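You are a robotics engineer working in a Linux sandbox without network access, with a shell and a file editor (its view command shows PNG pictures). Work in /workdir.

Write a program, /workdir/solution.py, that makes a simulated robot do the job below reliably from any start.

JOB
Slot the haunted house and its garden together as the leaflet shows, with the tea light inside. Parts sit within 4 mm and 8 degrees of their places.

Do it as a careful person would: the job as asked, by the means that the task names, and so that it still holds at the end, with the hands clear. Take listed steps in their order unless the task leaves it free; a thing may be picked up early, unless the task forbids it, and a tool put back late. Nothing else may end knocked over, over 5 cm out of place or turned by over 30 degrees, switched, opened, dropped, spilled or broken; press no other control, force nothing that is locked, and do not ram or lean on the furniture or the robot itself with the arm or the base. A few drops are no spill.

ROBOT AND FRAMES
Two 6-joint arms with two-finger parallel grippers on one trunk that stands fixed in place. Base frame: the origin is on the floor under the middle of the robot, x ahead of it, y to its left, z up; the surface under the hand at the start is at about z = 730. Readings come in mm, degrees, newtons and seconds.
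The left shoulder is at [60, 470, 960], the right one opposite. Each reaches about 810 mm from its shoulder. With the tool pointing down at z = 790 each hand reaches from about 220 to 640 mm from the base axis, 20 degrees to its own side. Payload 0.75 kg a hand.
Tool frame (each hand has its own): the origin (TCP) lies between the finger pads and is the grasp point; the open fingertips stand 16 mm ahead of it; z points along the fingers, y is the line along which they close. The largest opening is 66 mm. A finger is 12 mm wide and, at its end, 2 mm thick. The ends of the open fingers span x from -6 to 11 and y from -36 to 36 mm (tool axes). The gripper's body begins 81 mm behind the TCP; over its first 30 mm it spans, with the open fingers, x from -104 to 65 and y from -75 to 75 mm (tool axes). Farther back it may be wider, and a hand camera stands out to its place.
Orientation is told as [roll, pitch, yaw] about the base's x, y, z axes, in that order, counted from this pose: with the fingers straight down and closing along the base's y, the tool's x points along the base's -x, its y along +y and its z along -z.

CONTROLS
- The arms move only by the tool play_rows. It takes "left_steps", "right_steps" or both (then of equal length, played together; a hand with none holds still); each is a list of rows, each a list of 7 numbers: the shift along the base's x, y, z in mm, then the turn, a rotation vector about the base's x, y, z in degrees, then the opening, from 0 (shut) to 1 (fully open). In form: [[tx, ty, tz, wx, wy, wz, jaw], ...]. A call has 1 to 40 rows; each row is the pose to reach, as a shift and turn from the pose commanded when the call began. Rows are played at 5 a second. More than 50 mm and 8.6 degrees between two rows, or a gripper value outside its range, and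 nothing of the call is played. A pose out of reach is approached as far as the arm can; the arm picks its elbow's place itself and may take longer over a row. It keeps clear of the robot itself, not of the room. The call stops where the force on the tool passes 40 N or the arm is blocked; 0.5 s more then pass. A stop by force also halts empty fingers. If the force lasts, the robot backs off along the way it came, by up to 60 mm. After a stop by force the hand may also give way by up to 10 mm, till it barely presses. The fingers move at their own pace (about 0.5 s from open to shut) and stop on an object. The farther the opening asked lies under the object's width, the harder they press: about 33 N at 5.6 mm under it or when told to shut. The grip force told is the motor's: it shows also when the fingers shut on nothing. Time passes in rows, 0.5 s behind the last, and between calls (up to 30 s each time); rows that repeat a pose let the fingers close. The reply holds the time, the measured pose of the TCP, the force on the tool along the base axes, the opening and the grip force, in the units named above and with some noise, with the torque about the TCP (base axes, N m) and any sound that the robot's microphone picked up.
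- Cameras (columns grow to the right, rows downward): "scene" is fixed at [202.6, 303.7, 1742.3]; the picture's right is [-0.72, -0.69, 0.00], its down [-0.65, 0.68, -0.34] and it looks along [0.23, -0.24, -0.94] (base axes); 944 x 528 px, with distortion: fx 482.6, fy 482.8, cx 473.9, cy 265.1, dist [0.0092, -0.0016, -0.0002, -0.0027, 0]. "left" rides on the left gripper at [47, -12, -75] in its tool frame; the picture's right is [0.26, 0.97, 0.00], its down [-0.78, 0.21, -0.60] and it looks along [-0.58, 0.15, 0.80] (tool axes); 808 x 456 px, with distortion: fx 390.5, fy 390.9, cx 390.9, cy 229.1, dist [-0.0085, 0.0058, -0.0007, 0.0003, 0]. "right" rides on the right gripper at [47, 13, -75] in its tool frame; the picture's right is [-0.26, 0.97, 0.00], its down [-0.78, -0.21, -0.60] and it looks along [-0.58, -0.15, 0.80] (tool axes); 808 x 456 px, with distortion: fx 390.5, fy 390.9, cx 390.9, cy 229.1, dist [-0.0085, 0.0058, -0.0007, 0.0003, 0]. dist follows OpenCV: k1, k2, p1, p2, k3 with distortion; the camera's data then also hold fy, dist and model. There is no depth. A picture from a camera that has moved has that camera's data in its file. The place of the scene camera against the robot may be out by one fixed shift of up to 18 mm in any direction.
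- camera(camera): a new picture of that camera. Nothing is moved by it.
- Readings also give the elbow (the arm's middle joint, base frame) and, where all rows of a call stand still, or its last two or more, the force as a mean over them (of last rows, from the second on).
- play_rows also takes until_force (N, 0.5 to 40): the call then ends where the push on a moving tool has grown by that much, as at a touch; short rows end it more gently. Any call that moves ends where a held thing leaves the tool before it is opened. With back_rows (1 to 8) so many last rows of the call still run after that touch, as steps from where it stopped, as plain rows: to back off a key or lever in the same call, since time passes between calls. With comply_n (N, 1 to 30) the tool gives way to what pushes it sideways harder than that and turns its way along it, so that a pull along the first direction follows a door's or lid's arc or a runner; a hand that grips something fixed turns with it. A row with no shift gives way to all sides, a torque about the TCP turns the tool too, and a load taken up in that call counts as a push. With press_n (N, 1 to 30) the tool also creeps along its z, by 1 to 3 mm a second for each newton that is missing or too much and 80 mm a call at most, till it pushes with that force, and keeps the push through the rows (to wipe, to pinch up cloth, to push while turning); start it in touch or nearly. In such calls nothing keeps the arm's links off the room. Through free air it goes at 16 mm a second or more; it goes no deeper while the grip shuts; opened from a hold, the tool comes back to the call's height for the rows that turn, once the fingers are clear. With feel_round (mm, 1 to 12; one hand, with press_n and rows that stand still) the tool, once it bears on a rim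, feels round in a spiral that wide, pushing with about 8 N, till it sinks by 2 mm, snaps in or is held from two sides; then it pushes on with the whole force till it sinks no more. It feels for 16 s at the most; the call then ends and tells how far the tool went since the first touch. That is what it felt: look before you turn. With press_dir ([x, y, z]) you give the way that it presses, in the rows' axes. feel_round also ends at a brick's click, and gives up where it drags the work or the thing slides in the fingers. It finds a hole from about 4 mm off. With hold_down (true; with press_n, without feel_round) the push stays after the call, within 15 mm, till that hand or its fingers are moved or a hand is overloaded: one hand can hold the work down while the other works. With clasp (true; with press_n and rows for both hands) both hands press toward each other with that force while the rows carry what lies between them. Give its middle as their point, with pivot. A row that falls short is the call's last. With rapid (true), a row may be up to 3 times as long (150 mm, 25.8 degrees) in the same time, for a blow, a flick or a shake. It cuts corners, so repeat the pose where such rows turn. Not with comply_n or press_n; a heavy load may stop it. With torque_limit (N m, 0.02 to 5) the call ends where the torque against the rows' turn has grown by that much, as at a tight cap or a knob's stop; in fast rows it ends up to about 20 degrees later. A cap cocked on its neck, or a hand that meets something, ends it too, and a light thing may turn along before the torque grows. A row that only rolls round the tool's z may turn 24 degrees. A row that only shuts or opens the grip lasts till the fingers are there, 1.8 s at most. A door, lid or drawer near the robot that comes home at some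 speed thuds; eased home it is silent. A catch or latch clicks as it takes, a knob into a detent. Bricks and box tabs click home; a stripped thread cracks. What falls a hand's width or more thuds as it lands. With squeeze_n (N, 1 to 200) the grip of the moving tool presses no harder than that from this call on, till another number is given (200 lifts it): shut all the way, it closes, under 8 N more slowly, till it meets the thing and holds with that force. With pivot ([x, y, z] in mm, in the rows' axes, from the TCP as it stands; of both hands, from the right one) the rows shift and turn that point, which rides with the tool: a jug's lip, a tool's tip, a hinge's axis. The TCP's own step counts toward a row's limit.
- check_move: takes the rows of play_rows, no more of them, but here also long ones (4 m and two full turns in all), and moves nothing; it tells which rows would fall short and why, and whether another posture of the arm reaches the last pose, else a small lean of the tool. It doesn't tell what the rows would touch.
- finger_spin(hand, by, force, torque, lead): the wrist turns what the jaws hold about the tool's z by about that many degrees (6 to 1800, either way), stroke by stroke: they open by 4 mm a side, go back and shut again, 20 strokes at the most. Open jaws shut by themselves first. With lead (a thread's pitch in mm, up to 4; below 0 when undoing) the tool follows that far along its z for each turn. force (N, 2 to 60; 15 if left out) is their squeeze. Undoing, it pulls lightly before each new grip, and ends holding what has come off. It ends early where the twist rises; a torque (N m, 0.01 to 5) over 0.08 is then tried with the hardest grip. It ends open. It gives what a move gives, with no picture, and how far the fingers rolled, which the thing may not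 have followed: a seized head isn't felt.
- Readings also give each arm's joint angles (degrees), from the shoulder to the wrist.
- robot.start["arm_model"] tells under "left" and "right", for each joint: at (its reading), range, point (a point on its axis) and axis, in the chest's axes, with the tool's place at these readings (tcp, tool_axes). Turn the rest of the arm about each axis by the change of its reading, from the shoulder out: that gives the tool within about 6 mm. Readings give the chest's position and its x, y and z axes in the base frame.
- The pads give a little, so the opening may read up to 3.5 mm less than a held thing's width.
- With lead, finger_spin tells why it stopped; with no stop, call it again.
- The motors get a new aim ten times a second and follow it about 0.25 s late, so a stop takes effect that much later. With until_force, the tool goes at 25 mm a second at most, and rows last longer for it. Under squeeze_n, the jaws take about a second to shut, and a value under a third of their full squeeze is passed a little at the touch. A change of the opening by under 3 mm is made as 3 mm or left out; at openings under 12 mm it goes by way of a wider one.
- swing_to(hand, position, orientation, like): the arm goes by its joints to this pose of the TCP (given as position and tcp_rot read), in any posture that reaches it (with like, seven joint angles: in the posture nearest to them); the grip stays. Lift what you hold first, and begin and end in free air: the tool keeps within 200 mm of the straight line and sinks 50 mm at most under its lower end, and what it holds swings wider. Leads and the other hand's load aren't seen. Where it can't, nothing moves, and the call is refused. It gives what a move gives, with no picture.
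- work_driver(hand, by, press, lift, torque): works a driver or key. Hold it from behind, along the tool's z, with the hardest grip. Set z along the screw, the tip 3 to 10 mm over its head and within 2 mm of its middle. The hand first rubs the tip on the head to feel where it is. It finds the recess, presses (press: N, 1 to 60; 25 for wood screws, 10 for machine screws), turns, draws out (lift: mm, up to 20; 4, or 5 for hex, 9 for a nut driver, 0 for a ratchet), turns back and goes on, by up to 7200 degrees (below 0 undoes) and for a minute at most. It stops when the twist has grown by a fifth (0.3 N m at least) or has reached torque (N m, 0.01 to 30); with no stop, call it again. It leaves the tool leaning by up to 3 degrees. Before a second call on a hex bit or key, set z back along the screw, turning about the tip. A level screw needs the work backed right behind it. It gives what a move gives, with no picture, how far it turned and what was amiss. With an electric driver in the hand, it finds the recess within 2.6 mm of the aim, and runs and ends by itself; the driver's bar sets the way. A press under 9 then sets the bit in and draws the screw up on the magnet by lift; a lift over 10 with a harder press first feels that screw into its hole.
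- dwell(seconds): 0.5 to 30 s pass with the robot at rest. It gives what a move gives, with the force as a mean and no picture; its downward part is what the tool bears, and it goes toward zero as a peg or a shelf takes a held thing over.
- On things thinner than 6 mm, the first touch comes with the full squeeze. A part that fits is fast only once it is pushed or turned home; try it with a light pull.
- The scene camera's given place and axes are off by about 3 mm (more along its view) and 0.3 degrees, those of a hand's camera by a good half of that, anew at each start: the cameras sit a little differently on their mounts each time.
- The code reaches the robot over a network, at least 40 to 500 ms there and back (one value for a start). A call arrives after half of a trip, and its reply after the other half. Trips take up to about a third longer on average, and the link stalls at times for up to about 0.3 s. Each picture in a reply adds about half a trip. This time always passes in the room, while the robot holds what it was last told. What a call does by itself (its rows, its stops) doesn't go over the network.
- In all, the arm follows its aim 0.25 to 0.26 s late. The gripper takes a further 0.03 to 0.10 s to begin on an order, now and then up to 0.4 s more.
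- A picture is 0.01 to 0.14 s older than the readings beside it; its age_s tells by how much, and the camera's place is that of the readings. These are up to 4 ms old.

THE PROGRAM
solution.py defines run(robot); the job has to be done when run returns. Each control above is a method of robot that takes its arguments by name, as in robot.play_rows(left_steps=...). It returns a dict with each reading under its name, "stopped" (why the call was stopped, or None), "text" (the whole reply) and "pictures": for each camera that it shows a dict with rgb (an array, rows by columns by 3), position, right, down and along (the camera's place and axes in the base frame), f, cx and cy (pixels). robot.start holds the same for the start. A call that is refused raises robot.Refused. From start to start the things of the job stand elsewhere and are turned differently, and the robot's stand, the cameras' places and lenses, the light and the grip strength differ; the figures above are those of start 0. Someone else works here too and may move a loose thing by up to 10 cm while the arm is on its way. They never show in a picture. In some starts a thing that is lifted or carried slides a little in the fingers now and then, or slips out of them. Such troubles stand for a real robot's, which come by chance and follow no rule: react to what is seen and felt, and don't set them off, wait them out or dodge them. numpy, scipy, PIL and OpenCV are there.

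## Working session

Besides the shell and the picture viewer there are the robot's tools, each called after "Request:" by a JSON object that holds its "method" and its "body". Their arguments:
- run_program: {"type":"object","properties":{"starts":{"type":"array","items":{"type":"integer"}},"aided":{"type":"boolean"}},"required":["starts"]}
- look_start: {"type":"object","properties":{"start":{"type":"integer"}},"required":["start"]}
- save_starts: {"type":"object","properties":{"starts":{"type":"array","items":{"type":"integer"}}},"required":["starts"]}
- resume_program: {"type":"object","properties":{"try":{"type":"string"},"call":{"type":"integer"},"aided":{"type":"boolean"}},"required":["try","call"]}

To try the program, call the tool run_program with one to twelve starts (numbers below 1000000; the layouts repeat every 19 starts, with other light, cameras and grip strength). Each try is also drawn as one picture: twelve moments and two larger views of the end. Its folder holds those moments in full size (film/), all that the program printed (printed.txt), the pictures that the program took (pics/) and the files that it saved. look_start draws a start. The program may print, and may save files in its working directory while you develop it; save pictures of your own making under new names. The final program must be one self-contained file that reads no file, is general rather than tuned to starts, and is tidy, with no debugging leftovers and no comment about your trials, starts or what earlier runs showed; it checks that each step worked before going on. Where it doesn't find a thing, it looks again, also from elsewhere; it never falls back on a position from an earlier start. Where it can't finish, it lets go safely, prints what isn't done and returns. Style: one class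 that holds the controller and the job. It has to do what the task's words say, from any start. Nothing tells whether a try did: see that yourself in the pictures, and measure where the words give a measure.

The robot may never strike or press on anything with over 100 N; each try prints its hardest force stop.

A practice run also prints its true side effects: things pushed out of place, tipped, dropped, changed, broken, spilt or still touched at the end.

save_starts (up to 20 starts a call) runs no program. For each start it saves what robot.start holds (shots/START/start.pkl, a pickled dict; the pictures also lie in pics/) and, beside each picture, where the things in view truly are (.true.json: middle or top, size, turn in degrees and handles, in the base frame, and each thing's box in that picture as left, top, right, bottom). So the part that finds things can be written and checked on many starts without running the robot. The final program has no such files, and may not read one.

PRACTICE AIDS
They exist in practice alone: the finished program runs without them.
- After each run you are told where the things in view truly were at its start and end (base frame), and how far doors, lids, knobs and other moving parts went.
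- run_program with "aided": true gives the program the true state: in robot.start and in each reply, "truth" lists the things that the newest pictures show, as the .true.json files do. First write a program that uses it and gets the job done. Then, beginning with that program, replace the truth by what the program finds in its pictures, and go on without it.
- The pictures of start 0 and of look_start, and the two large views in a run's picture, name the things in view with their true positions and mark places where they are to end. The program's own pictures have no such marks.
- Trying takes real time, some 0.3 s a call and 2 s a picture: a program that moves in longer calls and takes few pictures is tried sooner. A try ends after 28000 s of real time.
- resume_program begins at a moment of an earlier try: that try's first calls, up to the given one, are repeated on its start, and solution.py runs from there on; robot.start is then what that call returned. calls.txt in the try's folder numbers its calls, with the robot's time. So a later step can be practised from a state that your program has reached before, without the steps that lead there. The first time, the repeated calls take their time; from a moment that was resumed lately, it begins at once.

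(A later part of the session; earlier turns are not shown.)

```bash
cd /workdir; sed -n 1,300p src/f_job.py
```

```text
# ------------------------------------------------------------------- the job

TABLE_HEIGHT, MAT = 730.0, 9.0
BACKED_OFF, PADS = shift(-36 * Z), shift((2.5, 0, 8))
NUDGE, DETOUR = 42.0, 6.0
# How far a frame may be out before a fit: along its three axes, then about them.
BOARD_PLAY = np.array([4, 4, 3, 0.7, 0.7, 2])
LOOSE_PLAY = np.array([6, 6, 6, 1.5, 1.5, 6])
FALLEN_PLAY = np.array([6, 6, 6, 8, 8, 8])
SLOTTED_PLAY = np.array([1.5, 1.5, 1, 2, 0.7, 1])
GUIDE_PLAY = np.array([1, 0.6, 0, 0.2, 6, 2])
GRIP_PLAY = np.array([4, 1, 4, 0.7, 5, 0.7])
GIVEN_PLAY = np.array([2, 2, 2, 0.5, 0.5, 0.5])
OWN_VIEW_PLAY = np.array([0.5, 0.5, 0.5, 0.15, 0.15, 0.15])
OTHER_VIEW_PLAY = np.array([3, 3, 3, 0.7, 0.7, 0.7])
# Joint offsets, joint flex per N m, and the camera's seat on its mount.
CALIBRATION_PLAY = np.array([0.7, 1.2, 1.2, 1.5, 1.5, 3, 0.01, 0.15, 0.3, 0.7, 0.7, 0.01,
                             1.2, 1.2, 1.2, 0.15, 0.15, 0.15])


def loosen(thing):
    """Lets a thing stand by itself, where it is."""
    attach(thing, None)
    thing.play = BOARD_PLAY if thing.name in BOARDS else FALLEN_PLAY if is_card(thing) else LOOSE_PLAY


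class HouseBuilder:
    """The controller of both arms, and the job. A step that goes wrong raises RuntimeError."""

    def __init__(self, robot):
        self.robot, self.random, self.kinds = robot, np.random.default_rng(0), kinds()
        self.arms = [self.make_arm(side) for side in MIRROR]
        self.arms[0].other, self.arms[1].other = self.arms[::-1]
        self.note(robot.start)
        self.things, self.set_parts, self.tries = [], {}, collections.Counter()
        self.base, self.floor, self.mat = self.new_thing("base"), floor_at(TABLE_HEIGHT + 150), None

    def make_arm(self, side):
        picture, hand = self.robot.start["pictures"][side], frame(side + " hand")
        mount = inverse(read_pose(self.robot.start, side)) @ picture_pose(picture)
        blank = make_view(picture, mount, 1, [])
        return Record(hand=hand, side=side, grip=frame("grip", hand, PADS), held=None,
                      style=None, command=read_pose(self.robot.start, side),
                      opening=FULL_OPENING, read_mount=mount, mount=mount, gain=np.ones(3),
                      lens=blank.lens, size=blank.size, calibration=np.zeros(18),
                      lag=np.zeros((2, 6)), aim=0 * Z, midlines=[])

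    # ---- moving

    def locate(self, arm, read):
        arm.read = joints_for(arm.side, read)
        arm.joints = arm.read + joint_errors(arm.side, arm.calibration, arm.read)
        arm.hand.local = tool_pose(arm.side, arm.joints)

    def note(self, reply):
        for arm in self.arms:
            self.locate(arm, read_pose(reply, arm.side))
            arm.width, arm.angles = reply[arm.side + "_grip_width"], reply[arm.side + "_joint angles"]

    def lag_of(self, arm, joints, ways):
        return joint_lag(arm.side, joints, ways) + arm.lag[0] + ways * arm.lag[1]

    def take_command(self, arm):
        """Commands the pose that the arm rests in, so that rows have a known origin."""
        pose = tool_pose(arm.side, arm.read - self.lag_of(arm, arm.read, 0))
        angles = Rotation.from_matrix((pose @ TOOL_DOWN)[:3, :3]).as_euler("xyz", degrees=True)
        with contextlib.suppress(self.robot.Refused):
            self.note(self.robot.swing_to(hand=arm.side, position=pose[:3, 3].tolist(),
                                          orientation=angles.tolist(), like=list(arm.angles)))
            arm.command = pose

    def send(self, arm, poses, **options):
        """Plays commanded poses as rows, in as many calls as they need."""
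        queue = []
        for start, end in zip([arm.command, *poses], poses):
            size = step_of(inverse(start) @ end)
            count = 1 + int(max(length(size[:3]) / 45, length(size[3:]) / 7))
            queue += list(between(start, end, np.arange(1, count + 1) / count))
        while queue:
            batch = np.array(queue[:40])
            spins = step_of(batch @ inverse(arm.command))[:, 3:]
            count = np.argmax(np.r_[length(spins) > 120, True])
            rows = np.c_[batch[:, :3, 3] - arm.command[:3, 3], spins,
                         np.full(len(batch), arm.opening / FULL_OPENING)][:count]
            reply = self.robot.play_rows(**{arm.side + "_steps": rows.round(4).tolist()}, **options)
            self.note(reply)
            arm.command, queue = batch[count - 1], queue[count:]
            short = [key for key in reply if "out of reach" in key]
            if reply["stopped"] or short:
                arm.command = read_pose(reply, arm.side)
                for each in self.arms:
                    self.take_command(each)
                raise RuntimeError(f"the {arm.side} arm stopped: {reply['stopped'] or reply[short[0]]}")

    def follow(self, arm, path, touching=False):
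        """Moves along true joint angles, one set a row, leading each joint by its lag."""
        if np.isnan(path).any():
            raise RuntimeError(f"the {arm.side} arm doesn't reach that far")
        path, ways = np.vstack([arm.joints, path]), [np.zeros(6)]
        for change in np.diff(path, axis=0):
            ways.append(np.clip(ways[-1] + change / 0.04, -1, 1))
        ways[0] = 0.8 * ways[min(2, len(ways) - 1)]
        read = path - joint_errors(arm.side, arm.calibration, path)
        read = path - joint_errors(arm.side, arm.calibration, read)
        self.send(arm, tool_pose(arm.side, read - self.lag_of(arm, read, np.array(ways))))
        if not touching:
            miss = np.clip(arm.joints - path[-1], -0.5, 0.5) * (np.abs(ways[-1]) > 0.99)
            arm.lag += 0.2 * np.array([miss, miss * ways[-1]])
            if length((world(arm.hand) - tool_pose(arm.side, path[-1]))[:3, 3]) > 4:
                self.take_command(arm)

    def trace(self, arm, poses, touching=False):
        self.follow(arm, joints_for(arm.side, np.asarray(poses)), touching)

    def glide(self, arm, pose, pitch=4.0, touching=False):
        """Moves the hand straight to a pose, so many mm a row."""
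        size = step_of(inverse(world(arm.hand)) @ pose)
        count = 1 + int(max(length(size[:3]), 2 * length(size[3:])) / pitch)
        shares = np.r_[np.arange(0.5, count), count] / count
        self.trace(arm, between(world(arm.hand), pose, shares), touching)

    def set_opening(self, arm, opening):
        if opening != arm.opening:
            arm.opening = opening
            self.send(arm, [arm.command])

    # ---- finding a way

    def bodies(self, arm, joints=None):
        joints = arm.joints if joints is None else joints
        return [frame("gripper", None, tool_pose(arm.side, joints), shape=gripper(round(arm.width))),
                frame("forearm", None, joint_frames(arm.side, joints)[2], shape=FOREARM_BULK)]

    def obstacles(self, but):
        """All but one thing, and but what rides on it while it is carried."""
        load = but if but and self.holder_of(but) else None
        return [self.floor, STAND] + [thing for thing in self.things
                                      if thing is not but and not rides_on(thing, load)]

    def in_hand(self, arm):
        return inverse(world(arm.hand)) @ world(arm.held)

    def clearance(self, arm, joints, obstacles, enough=ROOMY):
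        hands = tool_pose(arm.side, joints)
        movers = [(gripper(round(arm.width)), hands),
                  (FOREARM_BULK, joint_frames(arm.side, joints)[2])]
        if arm.held:
            movers.append((arm.held.shape, hands @ self.in_hand(arm)))
        return np.min([gaps_between(model, poses, obstacles, enough) for model, poses in movers], axis=0)

    def rows_through(self, arm, corners):
        """Joint angles along straight lines between postures, eased at both ends."""
        fine = np.vstack([np.linspace(a, b, 25) for a, b in zip(corners, corners[1:])])
        hands = tool_pose(arm.side, fine)
        sizes = step_of(inverse(hands[:-1]) @ hands[1:])
        efforts = np.max([length(sizes[:, :3]) / 32, length(sizes[:, 3:]) / 6.5,
                          np.abs(np.diff(fine, axis=0)).max(1) / 8], axis=0)
        done = np.r_[0, np.cumsum(efforts + 1e-6)]
        paces = np.r_[0.2, 0.5, np.ones(int(done[-1])), 0.6, 0.3, 0.1]
        marks = np.cumsum(paces) / paces.sum() * done[-1]
        return np.stack([np.interp(marks, done, angles) for angles in fine.T], axis=1)

    def slowed(self, arm, path, gaps):
        """The same path, with shorter rows where it passes close to things."""
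        steps = length(np.diff(tool_pose(arm.side, path)[:, :3, 3], axis=0))
        counts = np.ceil(steps / (6 + 1.2 * np.clip(np.minimum(gaps[:-1], gaps[1:]), 0, None)))
        return np.vstack([path[0], *(np.linspace(a, b, int(count) + 1)[1:]
                                     for a, b, count in zip(path, path[1:], counts))])

    def find_path(self, arm, goal):
        """A free way to a posture: straight, or over poses above its two ends. None if none."""
        obstacles = self.obstacles(arm.held) + self.bodies(arm.other)
        ends = np.array([arm.joints, goal])
        hands, gaps = tool_pose(arm.side, ends), self.clearance(arm, ends, obstacles, 25)
        inward = unit((shoulder(arm.side) - hands[:, :3, 3]) * (1, 1, 0))
        best, best_slack, spread = None, -np.inf, self.random.uniform
        for attempt in range(60 if gaps[1] > 0 else 0):
            rises = spread(0, 220, (2, 1)) if attempt > 4 else 40 * attempt
            offsets = rises * (Z + inward * spread(0, 0.2 + attempt / 25, (2, 1)))
            offsets += self.random.normal(0, attempt, (2, 3)) - hands[:, :3, 2] * (attempt % 3) * 30
            vias = joints_for(arm.side, shift(offsets) @ hands)
            path = self.rows_through(arm, [arm.joints, *vias[joint_room(vias) > -4], goal])
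            away = length(tool_pose(arm.side, path)[:, None, :3, 3] - hands[:, :3, 3])
            found = self.clearance(arm, path, obstacles, 25)
            slack = (found - np.minimum(25, (gaps + 0.3 * away).min(1))).min()
            least = np.minimum(6, (gaps - 1.5 + 0.1 * away).min(1))
            if slack > best_slack and (found > least).all():
                best, best_slack = self.slowed(arm, path, found), slack
            if best_slack > -2 - attempt / 4:
                break
        return best

    def travel(self, arm, *goals):
        """Goes to the first of some postures that it has a free way to. An idle other arm steps
        aside where it must."""
        idle = not arm.other.held
        for goal in filter(lambda joints: joint_room(joints) > -4, goals):
            crowded = idle and self.clearance(arm, goal[None], self.bodies(arm.other))[0] < 45
            path = None if crowded else self.find_path(arm, goal)
            if path is None and idle:
                self.park(arm.other)
                path, idle = self.find_path(arm, goal), False
            if path is not None:
                return self.follow(arm, path)
        raise RuntimeError(f"the {arm.side} arm finds no free way")

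    def park(self, arm):
        pose = shift((330, -340 * MIRROR[arm.side], 1040)) @ TOOL_DOWN
        path = self.find_path(arm, joints_for(arm.side, pose))
        if path is not None:
            self.follow(arm, path)

    # ---- looking

    def look(self, arm):
        picture = self.robot.camera(camera=arm.side)["pictures"][arm.side]
        self.locate(arm, picture_pose(picture) @ inverse(arm.read_mount))
        view = make_view(picture, world(arm.hand) @ arm.mount, arm.gain,
                         self.bodies(arm) + self.bodies(arm.other))
        view.side = arm.side
        return view

    def viewpoints(self, arm, focus, near, far, count=30):
        """Free postures with the camera on a point, the handiest first; farther off if need be."""
        tries, spread, found = 4000, self.random.uniform, []
        outward = heading(focus - shoulder(arm.side))
        hands = (turn(Z, outward + spread(-80, 80, tries)) @ turn(Y, -spread(-20, 88, tries))
                 @ TOOL_DOWN @ turn(Z, spread(-180, 180, tries)))
        sights = (hands @ arm.mount)[:, :3, :3] @ unit((0, -0.15, 1))
        eyes = focus - sights * spread(near, far, (tries, 1))
        hands[:, :3, 3] = eyes - hands[:, :3, :3] @ arm.mount[:3, 3]
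        joints = joints_for(arm.side, hands)
        joints = joints[strain(joints) < 8]
        costs = strain(joints) + np.abs(joints - arm.joints).max(1) / 60 + spread(0, 2, len(joints))
        for some in np.array_split(joints[np.argsort(costs)], 12):
            some = some[self.clearance(arm, some, self.obstacles(arm.held), 26) > 25]
            if arm.other.held:
                some = some[self.clearance(arm, some, self.bodies(arm.other), 41) > 40]
            found += list(some)
            if len(found) >= count:
                break
        if not found and far > 500:
            raise RuntimeError(f"the {arm.side} camera gets no view")
        return np.array(found[:count]) if found else self.viewpoints(arm, focus, near, far + 100, count)

    def idle_arm(self, point):
        """The empty hand that is nearest to a point."""
        arm = self.arms[int(point[1] < 0)]
        return arm.other if arm.held else arm

    def holder_of(self, thing):
        return next((arm for arm in self.arms if arm.held is thing), None)

    def freedom(self, thing):
        """The frame that a fit moves a thing by, and its play. Once some cards agree on where the
        middle between a hand's pads is, later ones aren't free to leave it."""
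        arm = self.holder_of(thing)
        if not arm:
            return thing, thing.play
        known = is_card(thing) and (np.diff(sorted(arm.midlines)) < 0.4).any()
        return arm.grip, GRIP_PLAY * (1, 0.03 if known else 1, 1, 1, 1, 1)

    def aim_at(self, arm, thing, anchors=(), then=None):
        """Takes the camera to where it will place a thing best, by itself or against anchors."""
        def doubt(joints):
            view = self.foresee(arm, joints)
            free = [(thing, (3, 3, 3, 1, 3, 1))] + [(view, OTHER_VIEW_PLAY)] * bool(anchors)
            detour = sum(np.abs(joints - end).max() for end in (arm.joints, then) if end is not None)
            return foreseen_doubt(view, [thing, *anchors], self.things, free) + detour / 1200

        self.set_opening(arm, FULL_OPENING)
        focus = carry(world(thing), thing.shape.middle * (0.4 if anchors else 1))
        near = 110 + thing.shape.radius
        choices = self.viewpoints(arm, focus, near, near + (150 if arm.other.held else 100), 40)
        self.travel(arm, *sorted(choices, key=doubt)[:4])

    def measure(self, views, needed, around=(), search=16, free=None, strict=False):
        """Fits things, with all on the same boards, to views; the first view sets the frame.
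        Unless the pictures agree with the fit (if strict: each one on the base), all stays as it
        was."""
        roots = [root_of(thing) for thing in (*needed, *around)]
        targets = sorted((thing for thing in self.things if any(rides_on(thing, root) for root in roots)),
                         key=lambda thing: id(root_of(thing)))
        free = (free or [self.freedom(thing) for thing in targets]) + [
            (view, OWN_VIEW_PLAY if view.side == views[0].side else OTHER_VIEW_PLAY) for view in views[1:]]
        before = [node.local for node, _ in free]
        result = fit(views, targets, self.things, free, search)
        good = all(count >= 20 and share > 0.45
                   for count, share in (agreement(result, thing) for thing in (*needed, None)))
        for hits in (hits_of(result, self.base, view) for view in views if strict):
            good = good and (len(hits) < 40 or hits.mean() > 0.55)
        for (node, _), local in zip(free, before):
            if not good or not any(rides_on(thing, node) for thing in (*needed, *around)):
                node.local = local
        return result if good else None

    def recognise(self, thing, views, tiles, attitudes, key=None):
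        """Puts a thing at its likeliest place in the views, and tells how well it fits there."""
        others, best = [other for other in self.things if not rides_on(other, thing)], (0, thing.local)
        found = sorted((sighting for view in views
```

```bash
cd /workdir; sed -n 300,560p src/f_job.py
```

```text
        found = sorted((sighting for view in views
                        for sighting in sightings(view, thing, others, tiles, attitudes, key)[:3]),
                       key=lambda sighting: -sighting[0])
        twins = [carry(world(other), other.shape.middle) for other in others
                 if other.name == thing.name]
        known = any(thing is other for other in self.things)
        for _, thing.local in found[:3] + [best] * known:
            result = fit(views, [thing], others + [thing], [(thing, thing.play)], 0, (7, 5, 3, 2))
            if all(length(carry(thing.local, thing.shape.middle) - twin) > 15 for twin in twins):
                best = max(best, (rating_of(result, thing), thing.local), key=lambda rated: rated[0])
        rating, thing.local = best
        return rating

    def yaws(self, thing, span, pose):
        """A pose turned about the upright, in steps fine enough for the thing to be recognised."""
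        reach = length(carry(pose, thing.shape.cloud)[:, :2]).max()
        count = int(np.radians(span) * reach / (1.7 * max(3, thing.shape.radius / 25))) + 1
        return turn(Z, ((np.arange(count) + 0.5) / count - 0.5) * span) @ pose

    def bench_tiles(self, z):
        return grid(np.arange(220, 780, TILE), np.arange(-810, 811, TILE), [z])

    def foresee(self, arm, joints):
        """The view that a posture would give, without its picture."""
        camera = tool_pose(arm.side, joints) @ arm.mount
        return frame("view", None, camera, lens=arm.lens, size=arm.size, screens=screens_for(
            camera, self.bodies(arm, joints) + self.bodies(arm.other)))

    def shown_in(self, view, spots):
        """Whether a view shows spots on the bench whole, with the room above them."""
        eye = world(view)[:3, 3]
        around = (spots + np.array([(30, 0, 0), (-30, 0, 0), (0, 30, 0), (0, -30, 0), (0, 0, 70)])[:, None])
        around = around.reshape(-1, 3)
        clear = in_frame(view, pixels(view, around)) & ~hidden_by_robot(view, around)
        aslant = length((spots - eye)[:, :2]) > 70
        return clear.reshape(5, -1).all(0) & aslant & (length(spots - eye) < 460)

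    def survey_views(self, centre, reach=np.inf):
        """Pictures that cover the bench, from a centre outward."""
        unseen = grid(np.arange(270, 700, 42), np.arange(-660, 661, 44), [centre[2]])
        unseen = unseen[length(unseen - centre) < reach]
        while len(unseen):
            remoteness = length((unseen - centre) * (1, 0.7, 1))
            spot, worth = unseen[remoteness.argmin()], np.exp((remoteness.min() - remoteness) / 150)
            arm, seen = self.idle_arm(spot), length(unseen - spot) < 1
            try:
                self.set_opening(arm, FULL_OPENING)
                self.travel(arm, max(self.viewpoints(arm, spot, 290, 390, 40), key=lambda joints:
                                     worth @ self.shown_in(self.foresee(arm, joints), unseen)))
                view = self.look(arm)
                seen |= self.shown_in(view, unseen)
                yield view
            except RuntimeError:
                seen = length(unseen - spot) < 60
            unseen = unseen[~seen]

    def views_round(self, focus):
        """Pictures of a point: from above, then from sides that are as unlike as can be."""
        arm, sights = self.idle_arm(focus), []
        self.set_opening(arm, FULL_OPENING)
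        for _ in range(4):
            choices = self.viewpoints(arm, focus, 260, 330, 150)
            alongs = unit(focus - (tool_pose(arm.side, choices) @ arm.mount)[:, :3, 3])
            novelty = np.min([angle_between(alongs, sight) for sight in sights] or 0, axis=0)
            self.travel(arm, *choices[np.argsort(0.6 * angle_between(alongs, -Z) - novelty)[:5]])
            sights.append(unit(focus - (world(arm.hand) @ arm.mount)[:3, 3]))
            yield self.look(arm)

    # ---- finding the base, and calibrating the arms on it

    def find_base(self):
        ground, self.base.play = TABLE_HEIGHT + MAT, 3 * BOARD_PLAY
        if not any(self.spot(self.base, view, self.base.kind.rests, ground)
                   for view in self.survey_views(np.array([470, 0, ground]))):
            raise RuntimeError("the base is nowhere to be seen")
        self.things.append(self.base)

    def sight_base(self, arm):
        """The base's pose in the camera, with its weights; None where it isn't seen well."""
        view, pose = self.look(arm), self.base.local
        attitudes = self.yaws(self.base, 16, turn(Z, heading(pose[:2, 0])))
        result = (self.recognise(self.base, [view], [pose[:3, 3]], attitudes) > 0.5
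                  and self.measure([view], [self.base], search=0))
        seen, self.base.local = inverse(world(view)) @ self.base.local, pose
        if not result:
            return None
        lawn = carry(world(view) @ seen, grid(np.arange(-135, 140, 15), (-60, -15, 15, 90), [0]))
        lawn = pixels(view, lawn[~hidden_by_robot(view, lawn)])
        colour = np.median(sample(view.rgb, lawn[in_frame(view, lawn)][None])[0], axis=0)
        doubt = inverse(result.information) + np.diag((0.3, 0.3, 0.3, 0.08, 0.08, 0.08)) ** 2
        return Record(arm=arm, read=arm.read, seen=seen, gain=arm.gain * colour / GREEN,
                      weights=np.linalg.cholesky(inverse(doubt)).T)

    def solve_calibration(self, sights):
        def base_at(values):
            return shift(values[36:39]) @ turn(Z, values[39])

        def misses(values):
            found = [values[:36] / np.tile(CALIBRATION_PLAY, 2),
                     [(values[38] - TABLE_HEIGHT - MAT - SLAB) / 3]]
            for arm, calibration in zip(self.arms, values[:36].reshape(2, 18)):
                own = [sight for sight in sights if sight.arm is arm]
                if own:
                    read, seen, weights = (np.array([getattr(sight, key) for sight in own])
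                                           for key in ("read", "seen", "weights"))
                    cameras = (tool_pose(arm.side, read + joint_errors(arm.side, calibration, read))
                               @ arm.read_mount @ moved(calibration[12:]))
                    found.append((weights @ step_of(inverse(cameras @ seen) @ base_at(values))[..., None]).ravel())
            return np.concatenate(found)

        start = np.r_[self.arms[0].calibration, self.arms[1].calibration,
                      self.base.local[:3, 3], heading(self.base.local[:2, 0])]
        values = least_squares(misses, start, loss="soft_l1", f_scale=2).x
        self.base.local = base_at(values)
        for arm, arm.calibration in zip(self.arms, values[:36].reshape(2, 18)):
            arm.mount = arm.read_mount @ moved(arm.calibration[12:])
            self.locate(arm, tool_pose(arm.side, arm.read))

    def calibrate(self):
        """Each camera looks at the base from postures as unlike as can be."""
        sights = []
        for arm in self.arms:
            tried, own = [], []
            while len(own) < 7:
                if len(tried) == 14:
                    raise RuntimeError(f"the {arm.side} camera doesn't see the base well")
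                focus = carry(self.base.local, np.r_[self.random.uniform(-40, 40, 2), 0])
                choices = self.viewpoints(arm, focus, 200, 330, 80)
                choices = choices[(tool_pose(arm.side, choices) @ arm.mount)[:, 2, 2] < -0.6]
                novelty = np.min([length((choices - joints) * (2, 2, 2, 1, 1, 0.7))
                                  for joints in tried or [arm.joints]], axis=0)
                self.travel(arm, *choices[np.argsort(-novelty if tried else novelty)[:5]])
                tried.append(arm.joints)
                sight = self.sight_base(arm)
                if sight:
                    own.append(sight)
                    arm.gain = np.median([sight.gain for sight in own], axis=0)
                    self.solve_calibration(sights + own)
            sights += own
            self.park(arm)
        self.base.play = BOARD_PLAY
        self.mat, self.base.home = self.base.local[2, 3] - SLAB, self.base.local

    # ---- finding the parts

    def racks(self):
        return [thing for thing in self.things if thing.name == "rack"]

    def missing(self):
        names = [task.name for task in LEAFLET] + ["rack", "rack", "leaflet"]
        for thing in self.things:
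            if thing.name in names:
                names.remove(thing.name)
        return names

    def new_thing(self, name):
        kind, play = self.kinds[name], BOARD_PLAY if name in BOARDS else LOOSE_PLAY
        return frame(name, shape=kind.shape, kind=kind, play=play)

    def find_cards(self, rack, views):
        """Takes the best fitting cards in a rack one by one, as the front ones hide others."""
        tiles = carry(rack.local, grid((-38, 38), (-76, 0, 76), [0]))
        while True:
            rated = []
            for name in dict.fromkeys(self.missing()):
                part = self.new_thing(name)
                if is_card(part):
                    part.play = SLOTTED_PLAY * (2, 2, 1, 1, 1, 1)
                    sunk = -10 - min(0, part.shape.cloud[:, 2].min() * 10 / TAB)
                    attitude = shift(sunk * Z) @ turn(Z, heading(rack.local[:2, 0]) + 90)
                    rated.append((self.recognise(part, views, tiles, [attitude]), part))
            count = len(self.things)
            for rating, part in sorted(rated, key=lambda pair: -pair[0]):
                spot = part.local[:3, 3]
                if rating > 0.55 and all(length((spot - world(other)[:3, 3])[:2]) > 35
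                                         for other in self.things if other.parent is rack):
                    part.home, part.play = part.local, SLOTTED_PLAY
                    attach(part, rack)
                    self.things.append(part)
            if len(self.things) == count:
                return

    def read_rack(self, rack):
        """Looks at the faces of a rack's cards from two sides."""
        arm, views = self.arms[int(rack.local[1, 3] < 0)], []
        front = rack.local[:3, 0] * -np.sign(rack.local[0, 0])
        for sideways in (-0.3, 0.3):
            wanted = -(front + Z + sideways * rack.local[:3, 1])
            focus = carry(rack.local, 25 * Z)
            choices = self.viewpoints(arm, focus, 240, 320, 80)
            cameras = tool_pose(arm.side, choices) @ arm.mount
            askew = angle_between(cameras[:, :3, 2], wanted) + 40 * (1 - np.abs(cameras[:, :3, 0] @ rack.local[:3, 1]))
            self.travel(arm, *choices[np.argsort(askew)[:5]])
            views.append(self.look(arm))
        attitudes = self.yaws(rack, 10, turn(Z, heading(rack.local[:2, 0])))
        if self.recognise(rack, views, [rack.local[:3, 3]], attitudes) > 0.4:
            self.find_cards(rack, views)
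        if not any(thing.parent is rack for thing in self.things):
            self.things.remove(rack)
        return views

    def spot(self, thing, view, rests, ground):
        """Whether a view shows a thing in one of some rests, on a top of that height."""
        tiles, best = self.bench_tiles(ground), (0.52, None)
        for pose, key in rests:
            span = 360 / len(thing.kind.turns) if pose[2, 2] > 0.99 else 360
            if thing.name == "leaflet":
                tiles, span = tiles[tiles[:, 0] > self.base.local[0, 3] + 100], 16
            rating = self.recognise(thing, [view], tiles, self.yaws(thing, span, pose), key)
            best = max(best, (rating, thing.local), key=lambda rated: rated[0])
        if best[1] is not None:
            thing.local = best[1]
        return best[1] is not None

    def board_under(self, thing):
        spot = np.r_[carry(world(thing), thing.shape.middle)[:2], self.mat + SLAB / 2]
        return next((board for board in [self.base] + self.racks()
                     if distance_to(board.shape, carry(inverse(board.local), spot[None])) < 0), None)

    def stands_free(self, thing):
        """Whether a thing lies clear of the boards, rather than in one of them."""
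        boards = [other for other in self.things if other.name in ("base", "rack")]
        low = carry(thing.local, thing.shape.cloud)
        low = low[low[:, 2] < low[:, 2].min() + 2] * (1, 1, 0) + (self.mat + SLAB / 2) * Z
        return all((distance_to(board.shape, carry(inverse(board.local), low)) < -4).mean() < 0.3
                   for board in boards)

    def survey(self):
        """Looks over the bench till every thing is found, and a second time if need be."""
        for again in (False, True):
            for first in self.survey_views(self.base.local[:3, 3] - SLAB * Z):
                views = [first]
                for view in views:
                    for thing in map(self.new_thing, reversed(self.missing())):
                        rests = thing.kind.rests + thing.kind.falls * again
                        if self.spot(thing, view, rests, self.mat - 3) and self.stands_free(thing):
                            thing.home = thing.local
                            self.things.append(thing)
                            views += self.read_rack(thing) if thing.name == "rack" else []
                if not any(self.kinds[name].rests or again for name in self.missing()):
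                    break
            for rack in self.racks() * 2:
                if self.missing():
                    self.read_rack(rack)
            if not self.missing():
                self.floor = floor_at(self.mat)
                return
        raise RuntimeError("nowhere to be seen: " + ", ".join(self.missing()))
```

```bash
cd /workdir; cat src/g_job.py
```

```text
    # ---- choosing grasps

    def holds(self, part, pose, style, task=None):
        """For each arm: what the grasps of a style cost for lifting a part from a pose, or for
        setting it there in a task, and how the part is best turned for each. Infinite where the
        arm can't."""
        gives = give_of(part, pose, bool(task))
        twists = (part.kind.turns[:, None] @ gives).reshape(-1, 4, 4)
        rise, opening = (task.depth + HOVER, style.snug) if task else (LIFT, style.opening)
        ground = min(self.mat, carry(pose, part.shape.cloud)[:, 2].min())
        obstacles = [floor_at(ground)] + [thing for thing in self.obstacles(part)[1:]
                                          if not (task and rides_on(thing, part))]
        costs = np.full((2, len(twists), len(style.grasps)), np.inf)
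        for k, twist in enumerate(() if task and task.depth and style.weak else twists):
            hands = shift(7 * style.pinch * Z) @ pose @ twist @ style.grasps
            for arm, own in zip(self.arms, costs):
                own[k] = awkwardness(arm.side, hands, rise) + 2 * bool(k % len(gives))
            near = costs[:, k].min(0) < costs[:, :k].min(1, initial=np.inf).max(0)
            cramped = crowding(hands[near], max(rise, LIFT), opening, obstacles)
            costs[:, k, near] += cramped * (2 if task else 1)
            costs[:, k, ~near] = np.inf
        return {arm.side: Record(costs=own.min(0), twists=twists[own.argmin(0)])
                for arm, own in zip(self.arms, costs)}

    def as_held(self, arm):
        """An arm's style, with the one grasp that it has."""
        grasps = inverse(self.in_hand(arm))[None]
        return Record(**{**vars(arm.style), "grasps": grasps, "costs": np.zeros(1)})

    def starts(self, part):
        """For each arm and style: the costs of the grasps with which a part's way may begin."""
        holder = self.holder_of(part)
        if holder:
            return [Record(arm=holder, style=self.as_held(holder), costs=np.zeros(1),
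                           twists=np.eye(4)[None])]
        return [Record(arm=arm, style=style, costs=hold.costs + style.costs, twists=hold.twists)
                for style in part.kind.styles if lies_flat(part) or not style.pinch
                for arm, hold in zip(self.arms, self.holds(part, world(part), style).values())]

    def meeting_place(self, giver, part, held_by, taken_by):
        """The giver's posture for passing a part over in free air; None where there is none."""
        taker, tries = giver.other, 5000
        poses = shift(self.random.uniform((280, -110, 950), (460, 110, 1090), (tries, 3)))
        poses[:, :3, :3] = Rotation.random(tries, self.random).as_matrix()
        postures = [joints_for(arm.side, poses @ grasp @ back)
                    for back in (np.eye(4), BACKED_OFF)
                    for arm, grasp in ((giver, held_by), (taker, taken_by))]
        costs = sum(strain(joints) + np.abs(joints[:, 3:]).sum(1) / 300 for joints in postures)
        for k in np.argsort(costs)[:min(12, np.isfinite(costs).sum())]:
            giving, taking = self.bodies(giver, postures[0][k]), self.bodies(taker, postures[1][k])
            gaps = [gaps_between(body.shape, body.local[None], self.obstacles(part) + others)[0]
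                    for body, others in zip(giving + taking, (taking[1:], taking, [], []))]
            if min(gaps) > 30:
                return postures[0][k]
        return None

    def plan_handover(self, part, start, onward):
        """The cheapest pair of grasps that both hands can have on a part at once."""
        usual, turns, best = part.kind.styles[0], part.kind.turns, Record(cost=np.inf)
        usable = varied(usual.grasps, onward, 250)
        takes = (turns[:, None] @ usual.grasps[usable]).reshape(-1, 4, 4)
        for k in varied(start.style.grasps, start.costs, 600):
            grasp = start.style.grasps[k]
            totals = start.costs[k] + np.tile(onward[usable], len(turns)) + DETOUR
            totals += np.maximum(0, 130 - angle_between(takes[:, :3, 2], grasp[:3, 2])) / 30
            hopeful = np.flatnonzero((totals < best.cost - 0.3)
                                     & (length(takes[:, :3, 3] - grasp[:3, 3]) > 22))
            gaps = passing_gaps(start.style.opening, usual.opening, inverse(grasp) @ takes[hopeful])
            totals = np.where(gaps > 4, totals[hopeful] + (14 - gaps) ** 2 / 25, np.inf)
            if totals.min(initial=np.inf) < best.cost - 0.3:
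                take = takes[hopeful[totals.argmin()]]
                posture = self.meeting_place(start.arm, part, grasp, take)
                if posture is not None:
                    best = Record(cost=totals.min(), start=start, index=k, take=take, posture=posture)
        return best

    def free_spots(self, part):
        """Poses in which a solid part could stand: on the lawn, or on the mat between things."""
        foot, base = -part.shape.cloud[:, 2].min(), world(self.base)
        others = [thing for thing in self.obstacles(part)[1:] if thing is not self.base]
        lawn = grid(np.arange(-100, 101, 25), np.arange(-60, 61, 30), [foot])
        lawn = shift(carry(base, lawn[length(lawn[:, :2] - (-116, 50)) > 55]))
        homes = np.array([thing.home[:2, 3] for thing in self.things if thing.name != "leaflet"])
        pairs, shares = self.random.choice(homes, (2, 400)), self.random.uniform(0.2, 0.8, (400, 1))
        mat = shift(np.c_[shares * pairs[0] + (1 - shares) * pairs[1], np.full(400, self.mat + foot)])
        for spots, near in ((lawn, others), (mat, others + [self.base])):
            spots = spots @ turn(Z, self.random.uniform(0, 360, len(spots)))
            spots = spots[gaps_between(part.shape, spots, near) > 14]
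            yield from sorted(spots, key=lambda spot: length(spot[:2, 3] - (300, 0)))[:20]

    def stopovers(self, part, task):
        """Tasks that put a part down on its way; a card can only wait in a fence's empty slot."""
        if not is_card(part):
            return [step(part.name, "base", inverse(world(self.base)) @ spot, 0)
                    for spot in self.free_spots(part)]
        return [other for other in LEAFLET
                if other.name == "fence" and other is not task and other.number not in self.set_parts
                and part.kind.toe and part.kind.toe[0] < 26]

    def plan_stopover(self, part, start, onward, task):
        """The cheapest spot at which to put a part down, to take it anew."""
        best = Record(cost=np.inf)
        for stop in self.stopovers(part, task):
            spot = self.goal_of(stop)
            there = self.holds(part, spot, start.style, stop)[start.arm.side].costs
            there = there + start.costs + (2 if is_card(part) else 1.5) * DETOUR
            if there.min() < best.cost:
                cost = there.min() + min((hold.costs + onward[side]).min() for side, hold
                                         in self.holds(part, spot, part.kind.styles[0]).items())
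                if cost < best.cost:
                    best = Record(cost=cost, start=start, index=there.argmin(), task=stop)
        return best

    def plan(self, part, task):
        """The cheapest way on for a part: straight to its place, by a handover or by a stopover.
        A way gets dearer each time that it is tried in vain with the present grip."""
        def offer(way, option):
            option.way = way
            option.cost += DETOUR / 2 * self.tries[way] ** 2 * bool(self.holder_of(part))
            options.append(option)

        usual, goal, options = part.kind.styles[0], self.goal_of(task), []
        settings = self.holds(part, goal, usual, task)
        onward = {side: usual.costs + hold.costs for side, hold in settings.items()}
        starts = sorted(self.starts(part), key=lambda start: start.costs.min())
        for start in starts:
            own = settings if start.style is usual else self.holds(part, goal, start.style, task)
            costs = start.costs + own[start.arm.side].costs
            offer("straight", Record(cost=costs.min(), start=start, index=costs.argmin(), task=task))
        for start in starts:
            arm, least = start.arm, start.costs.min() + DETOUR
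            passed = np.minimum(onward[arm.other.side],
                                usual.costs + onward[arm.side].min() + DETOUR)
            if least + passed.min() < min(option.cost for option in options):
                offer("handover", self.plan_handover(part, start, passed))
            if least + DETOUR < min(option.cost for option in options):
                offer("stopover", self.plan_stopover(part, start, onward, task))
        return min(options, key=lambda option: option.cost)

    def named(self, name):
        return next(thing for thing in self.things if thing.name == name)

    def goal_of(self, task):
        return world(self.named(task.on)) @ task.place

    def ideal_of(self, task):
        """A task's goal if all beneath it stood just as the leaflet shows."""
        beneath = TASK_OF.get(task.on)
        return (self.ideal_of(beneath) if beneath else world(self.base)) @ task.place

    # ---- choosing where the boards should lie

    def loose_parts(self):
        return [thing for thing in self.things
                if thing.parent is None and thing.name not in BOARDS]

    def board_moves(self, board, turns):
        """The poses near a board's first one that it can slide to, each with its cost."""
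        spots = [0 * Z] + [reach * turn(Z, yaw)[:3, 0] for reach in (NUDGE / 2, NUDGE)
                           for yaw in range(0, 360, 30)]
        poses = shift(np.array(spots))[:, None] @ board.home @ turn(Z, np.array(turns, float))
        others = [thing for thing in self.things if thing.name in BOARDS and thing is not board]
        least = min(3, gaps_between(board.shape, board.local[None], others)[0] - 1)
        for pose in poses.reshape(-1, 4, 4):
            way, size = between(board.local, pose, (0.3, 0.6, 1)), step_of(inverse(board.local) @ pose)
            if gaps_between(board.shape, way, others).min() > least:
                pushes = gaps_between(board.shape, way, self.loose_parts()).min() < 2
                yield pose, DETOUR * (1 + pushes) + length(size[:3]) / 20 + abs(size[5]) / 8

    def demands_on_base(self):
        """For each step of the leaflet: the hand's poses over the base that it could be done
        with, their costs, and what fetching the part would add for each arm."""
        built = [frame("base", shape=self.base.shape)]
        for task in LEAFLET:
            part = self.new_thing(task.name)
            part.local = next(thing.local for thing in built if thing.name == task.on) @ task.place
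            gives, usual = give_of(part, part.local, True), part.kind.styles[0]
            hands = part.local @ part.kind.turns[:, None, None] @ gives[:, None] @ usual.grasps
            costs = usual.costs + 2 * (np.arange(len(gives)) > 0)[:, None] + 0 * hands[..., 0, 0]
            hands, costs = hands[hands[..., 2, 2] < -0.3], costs[hands[..., 2, 2] < -0.3]
            costs += 2 * crowding(hands, task.depth + HOVER, usual.snug, built + [floor_at(-SLAB)])
            some = varied(hands, costs, 300)
            fetch = np.minimum(DETOUR, reach_costs(self.named(task.name)))
            yield hands[some], costs[some], task.depth + HOVER, fetch - fetch.min()
            built.append(part)

    def best_base_pose(self):
        """Where the base lets the arms reach all its slots best; None if that is where it lies."""
        demands = list(self.demands_on_base())

        def cost(move):
            pose, effort = move
            return effort + sum(
                min((costs + awkwardness(side, pose @ hands, rise)).min(initial=40) + extra
                    for side, extra in zip(MIRROR, fetch)) for hands, costs, rise, fetch in demands)

        pose, effort = min([(self.base.local, 0), *self.board_moves(self.base, range(-24, 25, 12))], key=cost)
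        return pose if effort else None

    def best_rack_pose(self, rack, part, task, cost):
        """A pose for a rack that makes a part in it or behind it easier to fetch, or None."""
        def promise(move):
            rack.local, effort = move
            if part.parent is not rack:
                return effort - length(world(part)[:3, 3] - rack.local[:3, 3]) / 4
            return effort + 2 * min(reach_costs(part))

        pose, best = rack.local, None
        for rack.local, effort in sorted(list(self.board_moves(rack, (-15, 0, 15))), key=promise)[:3]:
            total = self.plan(part, task).cost + effort / 2
            if total < cost:
                best, cost = rack.local, total
        rack.local = pose
        return best
```

```bash
cd /workdir; sed -n 1,300p src/h_job.py
```

```text
    # ---- keeping track of things

    def find_drift(self, views, thing):
        """Sees how far the set roof has slid along its ridge, with what is on it, or how far the
        set black tree leans in its slot."""
        base, roof = self.base, self.named("roof")
        thing = roof if rides_on(thing, roof) else thing
        if self.is_set(thing) and thing.name in DRIFTS:
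            rest, rated = base.local, []
            seat = inverse(rest) @ self.like_turn(thing, self.goal_of(TASK_OF[thing.name]))
            drifts = [moved(count * np.array(DRIFTS[thing.name])) for count in range(-3, 4)]
            for base.local, thing.local in itertools.product([rest], [thing.local, *seat @ drifts]):
                result = self.measure(views, [thing])
                rated.append((agreement(result)[0] if result else 0, base.local, thing.local))
            _, base.local, thing.local = max(rated, key=lambda rating: rating[0])

    def find_on_support(self, views, thing):
        """Whether a thing that has shifted a little on its support is found by itself."""
        support, rest = thing.parent, thing.local
        if not (support and self.measure(views, [], [support], 24)):
            return False
        attach(thing, None)
        result = self.measure(views, [thing], search=24, free=[(thing, FALLEN_PLAY)])
        attach(thing, support)
        if not (result and agreement(result)[1] > 0.7):
            thing.local = rest
        return thing.local is not rest

    def inspect(self, thing):
        """Whether a thing is about where it is thought to be; looks from another side if need be."""
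        arm = self.idle_arm(world(thing)[:3, 3])
        anchors = [thing.parent] if self.is_set(thing) else []
        for _ in range(2):
            self.aim_at(arm, thing, anchors)
            views = [self.look(arm)]
            self.find_drift(views, thing)
            if self.measure(views, [thing], search=24) or self.find_on_support(views, thing):
                return True
        return False

    def is_set(self, thing):
        return thing.parent is not None and root_of(thing) is self.base

    def seek(self, thing, reach):
        """Looks for a thing that stands by itself: round where it was, then farther out."""
        was, kind, rests = thing.local, thing.kind, thing.kind.rests
        centre = np.r_[carry(was, thing.shape.middle)[:2], self.mat]
        for view in itertools.chain(self.views_round(centre), self.survey_views(centre, reach)):
            searches = [(rests + kind.falls, self.mat - 3)]
            if thing.name not in BOARDS:
                boards = [self.base] + self.racks()
                self.measure([view], [], boards)
                nearest = min(boards, key=lambda board: length(board.local[:3, 3] - centre))
                searches += [(rests + kind.falls, nearest.local[2, 3])]
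            if is_card(thing):
                searches += [([(shift(-thing.home[:3, 3]) @ thing.home, kind.key)], thing.home[2, 3])]
            for search in searches:
                if self.spot(thing, view, *search):
                    attach(thing, self.board_under(thing) if is_card(thing) else None)
                    if self.inspect(thing):
                        return True
                thing.parent, thing.local = None, was
        return False

    def keep_track(self, thing):
        """Makes sure where a thing is. It may have been moved with its board, or by itself."""
        if self.inspect(thing):
            return
        board = root_of(thing)
        if board is not thing and (self.inspect(board) or self.seek(board, 160)):
            if self.inspect(thing):
                return
        loosen(thing)
        if not self.seek(thing, np.inf):
            raise RuntimeError(f"the {thing.name} is nowhere to be seen")

    def anchor_of(self, part, task):
        """What a part has to be placed against: its guide till it has entered, or its support."""
        return self.named(task.guide if task.guide and not self.has_entered(part, task) else task.on)

    def square_up(self, arm):
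        """Puts the model of a held card flat between the pads, where the card can only be."""
        pose = inverse(PADS) @ self.in_hand(arm)
        tilt = np.degrees(np.cross(pose[:3, 1], np.sign(pose[1, 1]) * Y))
        arm.held.local = moved((0, 0, 0, *tilt)) @ pose
        arm.held.local[1, 3] = 0
        arm.grip.local = PADS @ shift(np.median(arm.midlines or 0) * Y)

    def watch(self, arm, task):
        """Places a held part against its support, with both cameras."""
        part, anchor = arm.held, self.anchor_of(arm.held, task)
        if is_card(part):
            self.square_up(arm)
        for search, strict in ((16, True), (30, True), (16, False)):
            views = [self.look(arm), self.look(arm.other)]
            self.find_drift(views, self.named(task.guide or task.on))
            if self.measure(views, [part, anchor], [self.named(task.guide or task.on)], search,
                            strict=strict):
                return
            self.aim_at(arm.other, part, [anchor])
        raise RuntimeError(f"the {part.name} isn't seen over the {anchor.name}")

    def find_in_hand(self, arm, then=None):
        """Sees with the other camera how a part lies in the fingers; it may have swivelled."""
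        part, pose = arm.held, arm.held.local
        for swivels in ([0], sorted(range(-90, 91, 15), key=abs)):
            self.aim_at(arm.other, part, then=then)
            view = self.look(arm.other)
            for part.local in turn(Y, np.array(swivels)) @ pose:
                if self.measure([view], [part], (), 30, [(part, LOOSE_PLAY), self.freedom(part)]):
                    return
            part.local = pose
        raise RuntimeError(f"the {part.name} isn't seen in the {arm.side} hand")

    def like_turn(self, part, goal):
        """Of a goal's turns in which a part looks alike, the one nearest to the part's."""
        goals = goal @ part.kind.turns
        return goals[length(step_of(inverse(goals) @ world(part))[:, 3:]).argmin()]

    def offset_from(self, part, goal):
        return step_of(inverse(self.like_turn(part, goal)) @ world(part))

    def has_entered(self, part, task):
        offset = self.offset_from(part, self.goal_of(task))
        room = 5 + offset[2] / 30 * bool(task.guide) + 5 * (task.name == "roof")
        return (offset[2] < task.depth - min(3.5, 0.4 * task.depth) and length(offset[:2]) < room
                and length(offset[3:]) < 15)

    def slide_of(self, task):
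        """How far the roof stands from its place along the ridge, where that matters to a task."""
        place = inverse(world(self.base)) @ world(self.named("roof"))
        return task.slides * (place - TASK_OF["roof"].place)[1, 3]

    def sits_in_place(self, part, task):
        """Whether a part is well within its bounds, both on its support and over the base. A card
        counts by its foot, as it is free to lean in its slot."""
        point = 0 * Z if is_card(part) else part.shape.middle
        for goal in (self.goal_of(task), self.ideal_of(task)):
            offset = self.offset_from(part, goal)
            miss = max(length(carry(moved(offset), point) - point), length(offset[:3]))
            spin = offset[3:5] if part.name == "tea light" else offset[3:]
            if miss > 3.5 or offset[2] > 2 or length(spin) > 6:
                return False
        return abs(self.slide_of(task)) < 3

    # ---- taking hold, and letting go

    def way_out(self, arm, hand, obstacles):
        """A pose near a given one that has more room, and a free straight way from it: up or
        back if it can be, else aslant."""
        back, aside = -hand[:3, 2], hand[:3, 0]
        ways = unit([Z, Z + 1.01 * back, back, Z + 0.7 * aside, Z - 0.7 * aside])
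        lengths, dislikes = np.arange(6, 80, 6), np.array([0, 0, 0, 3, 3])[:, None]
        poses = (shift(ways[:, None] * lengths[:, None]) @ hand).reshape(-1, 4, 4)
        gaps = gaps_between(gripper(round(arm.width)), poses, obstacles, 14)
        gaps = np.where(joint_room(joints_for(arm.side, poses)) > -4, gaps, -99).reshape(5, -1)
        least = np.minimum.accumulate(gaps, axis=1)
        worth = gaps + 5 * np.sqrt(np.clip(least + 1, 0, 9)) + 3 * np.minimum(1, least)
        return poses[(worth - lengths / 20 - dislikes).argmax()]

    def grip(self, arm, part, style, hold):
        """Closes the fingers on a part, with the hand at a pose in the part's frame."""
        giver = self.holder_of(part)
        self.set_opening(arm, style.opening)
        obstacles = self.obstacles(None) + (self.bodies(giver) if giver else [])
        above = inverse(world(part)) @ shift(7 * style.pinch * Z) @ world(part) @ hold
        stand_off = inverse(world(part)) @ self.way_out(arm, world(part) @ above, obstacles)
        self.travel(arm, joints_for(arm.side, world(part) @ stand_off))
        free = [(part, GIVEN_PLAY)] if giver else None
        if not self.measure([self.look(arm)], [], [part], 24, free) and not giver:
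            raise RuntimeError(f"the {part.name} isn't where it was")
        poses = between(world(part) @ stand_off, world(part) @ above,
                        (0, 0, 0.1, 0.25, 0.4, 0.55, 0.7, 0.8, 0.9, 0.96, 1))
        if style.pinch:
            self.trace(arm, np.vstack([poses, straddling(world(part) @ hold, style)]), True)
            self.glide(arm, shift(-0.7 * Z) @ world(arm.hand), touching=True)
        else:
            self.trace(arm, poses)
        arm.opening, arm.style = 0, style
        self.send(arm, [arm.command], squeeze_n=style.squeeze)
        if not self.holds_on(arm) or arm.width > style.opening - 1.5:
            self.let_go(arm, style.opening)
            raise RuntimeError(f"the {arm.side} hand missed the {part.name}")

    def holds_on(self, arm):
        return arm.width > max(0.8, arm.style.width - 7)

    def carry_off(self, arm, part, grasp):
        self.tries.clear()
        arm.held, arm.grip.local = part, PADS
        part.parent, part.local = arm.grip, inverse(grasp @ PADS)

    def let_go(self, arm, opening):
        """Eases off, opens the fingers and draws them clear."""
        self.glide(arm, world(arm.hand), touching=True)
        arm.held = None
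        self.set_opening(arm, opening)
        obstacles = self.obstacles(None) + self.bodies(arm.other)
        self.glide(arm, self.way_out(arm, world(arm.hand), obstacles), 3)

    def stays_put(self, arm, board):
        """Whether a board is seen to lie level, rather than to hang on the part taken from it."""
        rest = board.local
        seen = self.measure([self.look(arm)], [], [board]) or self.inspect(board)
        change = step_of(inverse(rest) @ board.local)
        if change[2] > 7 or length(change[3:5]) > 2.5:
            board.local, seen = rest, False
        return seen

    def lift(self, arm, board):
        """Lifts a gripped part; a card is rocked as it rises, lest its board come along."""
        part, hand = arm.held, world(arm.hand)
        rises = np.r_[0, 0, 0, 0, np.linspace(0.3, 13, 22), 17, 22, 27, LIFT]
        beat, size = np.arange(len(rises)) * np.pi / 3, (rises < 11) * is_card(part)
        rocking = turn(Z, 1.2 * size * np.sin(beat)) @ turn(X, size * np.sin(0.6 * beat))
        poses = shift(rises[:, None] * Z) @ world(part) @ rocking @ inverse(self.in_hand(arm))
        self.trace(arm, poses, True)
        if board and not self.stays_put(arm, board):
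            self.glide(arm, hand, 2, True)
            attach(part, board)
            self.let_go(arm, arm.style.opening)
            raise RuntimeError(f"the {board.name} came along with the {part.name}")

    def drag(self, board, goal):
        """Slides the base by its rim, or a rack by one of its cards."""
        self.keep_track(board)
        handles = [board] if board is self.base else [t for t in self.things if t.parent is board]
        motion, options = goal @ inverse(board.local), []
        for handle in handles:
            for start in self.starts(handle)[:2]:
                holds = start.twists @ start.style.grasps
                hands = world(handle) @ holds
                costs = (start.costs + awkwardness(start.arm.side, motion @ hands, LIFT)
                         + (hands[:, 2, 3] - self.mat) / 20
                         + length(hands[:, :2, 3] - board.local[:2, 3]) / 50)
                options.append((costs.min(), start.arm, handle, holds[costs.argmin()]))
        cost, arm, handle, hold = min(options, key=lambda option: option[0])
        if not np.isfinite(cost):
            raise RuntimeError(f"no hand can slide the {board.name}")
        self.grip(arm, handle, handle.kind.styles[0], hold)
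        aim = world(arm.hand)
        for _ in range(2):
            start, rest = world(arm.hand), goal[:3, 3] - board.local[:3, 3]
            swing = (heading(goal[:2, 0]) - heading(board.local[:2, 0]) + 180) % 360 - 180
            if length(rest[:2]) < 5 and abs(swing) < 3:
                break
            aim = shift(rest * (1, 1, 0)) @ about(board.local[:3, 3], turn(Z, swing)) @ aim
            self.glide(arm, aim, 2.5, True)
            gone = world(arm.hand) @ inverse(start)
            gone = shift((world(arm.hand) - start)[:3, 3] * (1, 1, 0)) @ about(start[:3, 3], turn(Z, heading(gone[:2, 0])))
            board.local = gone @ board.local
            if not self.measure([self.look(arm)], [], [board], 24):
                break
        self.let_go(arm, arm.style.opening)
        for thing in [board] + self.loose_parts():
            if gaps_between(board.shape, board.local[None], [thing])[0] < 3:
                self.keep_track(thing)

    def hand_over(self, giver, posture, take):
        taker, part = giver.other, giver.held
        self.travel(giver, posture)
        self.find_in_hand(giver, joints_for(taker.side, world(part) @ take @ BACKED_OFF))
        self.grip(taker, part, part.kind.styles[0], take)
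        self.carry_off(taker, part, take)
        self.let_go(giver, giver.style.opening)

    # ---- setting a part

    def carry_through(self, arm, goal, poses):
        """Takes a held part through poses over a goal; tells where from there its foot ends."""
        self.trace(arm, goal @ poses @ inverse(self.in_hand(arm)), True)
        foot = arm.held.shape.cloud[:, 2].min() * Z
        return carry(inverse(goal) @ world(arm.held), foot) - foot

    def nest(self, arm, rim, attempt):
        """Works the held block's foot into its hole, by the handiest corner or by the next one.
        Tells whether it has sunk."""
        part, obstacles = arm.held, self.obstacles(arm.held) + self.bodies(arm.other)

        def cost(corner):
            poses = rim @ nesting(part.kind.toe, corner)[(6, 19), :]
            hands = poses @ inverse(self.in_hand(arm))
            gap = min(gaps_between(gripper(round(arm.width)), hands, obstacles, 10).min(),
                      7 + gaps_between(part.shape, poses[:1], obstacles, 10)[0])
            return strain(joints_for(arm.side, hands)).sum() + 12 / max(0.1, gap)

        rated = sorted((cost(corner), corner) for corner in itertools.product((-1, 1), repeat=2))
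        handy = [corner for price, corner in rated if price <= rated[0][0] + 6]
        poses = nesting(part.kind.toe, handy[attempt % len(handy)], 1 + min(attempt, 4) / 8)
        lead = between(inverse(rim) @ world(part), poses[0], (0, 0.5))
        return self.carry_through(arm, rim, np.vstack([lead, poses]))[2] < -1.5

    def peck(self, arm, rim, attempt, pecks):
        """Lowers the held card's tabs on their slots, and sways it along them if it doesn't sink.
        Each landing corrects the arm's aim for the next. Tells whether it has sunk."""
        beat, descent = np.arange(1, 17), shift(np.outer(np.arange(9, -5, -1), Z))
        sway = shift(np.outer(2.5 * np.sin(beat * np.pi / 4), X) - np.outer(4 + beat / 5, Z))
        for count in range(1, pecks + 1):
            aim = shift(arm.aim)
            lead = between(inverse(rim) @ world(arm.held), aim @ shift(10 * Z), np.arange(1, 7) / 6)
```

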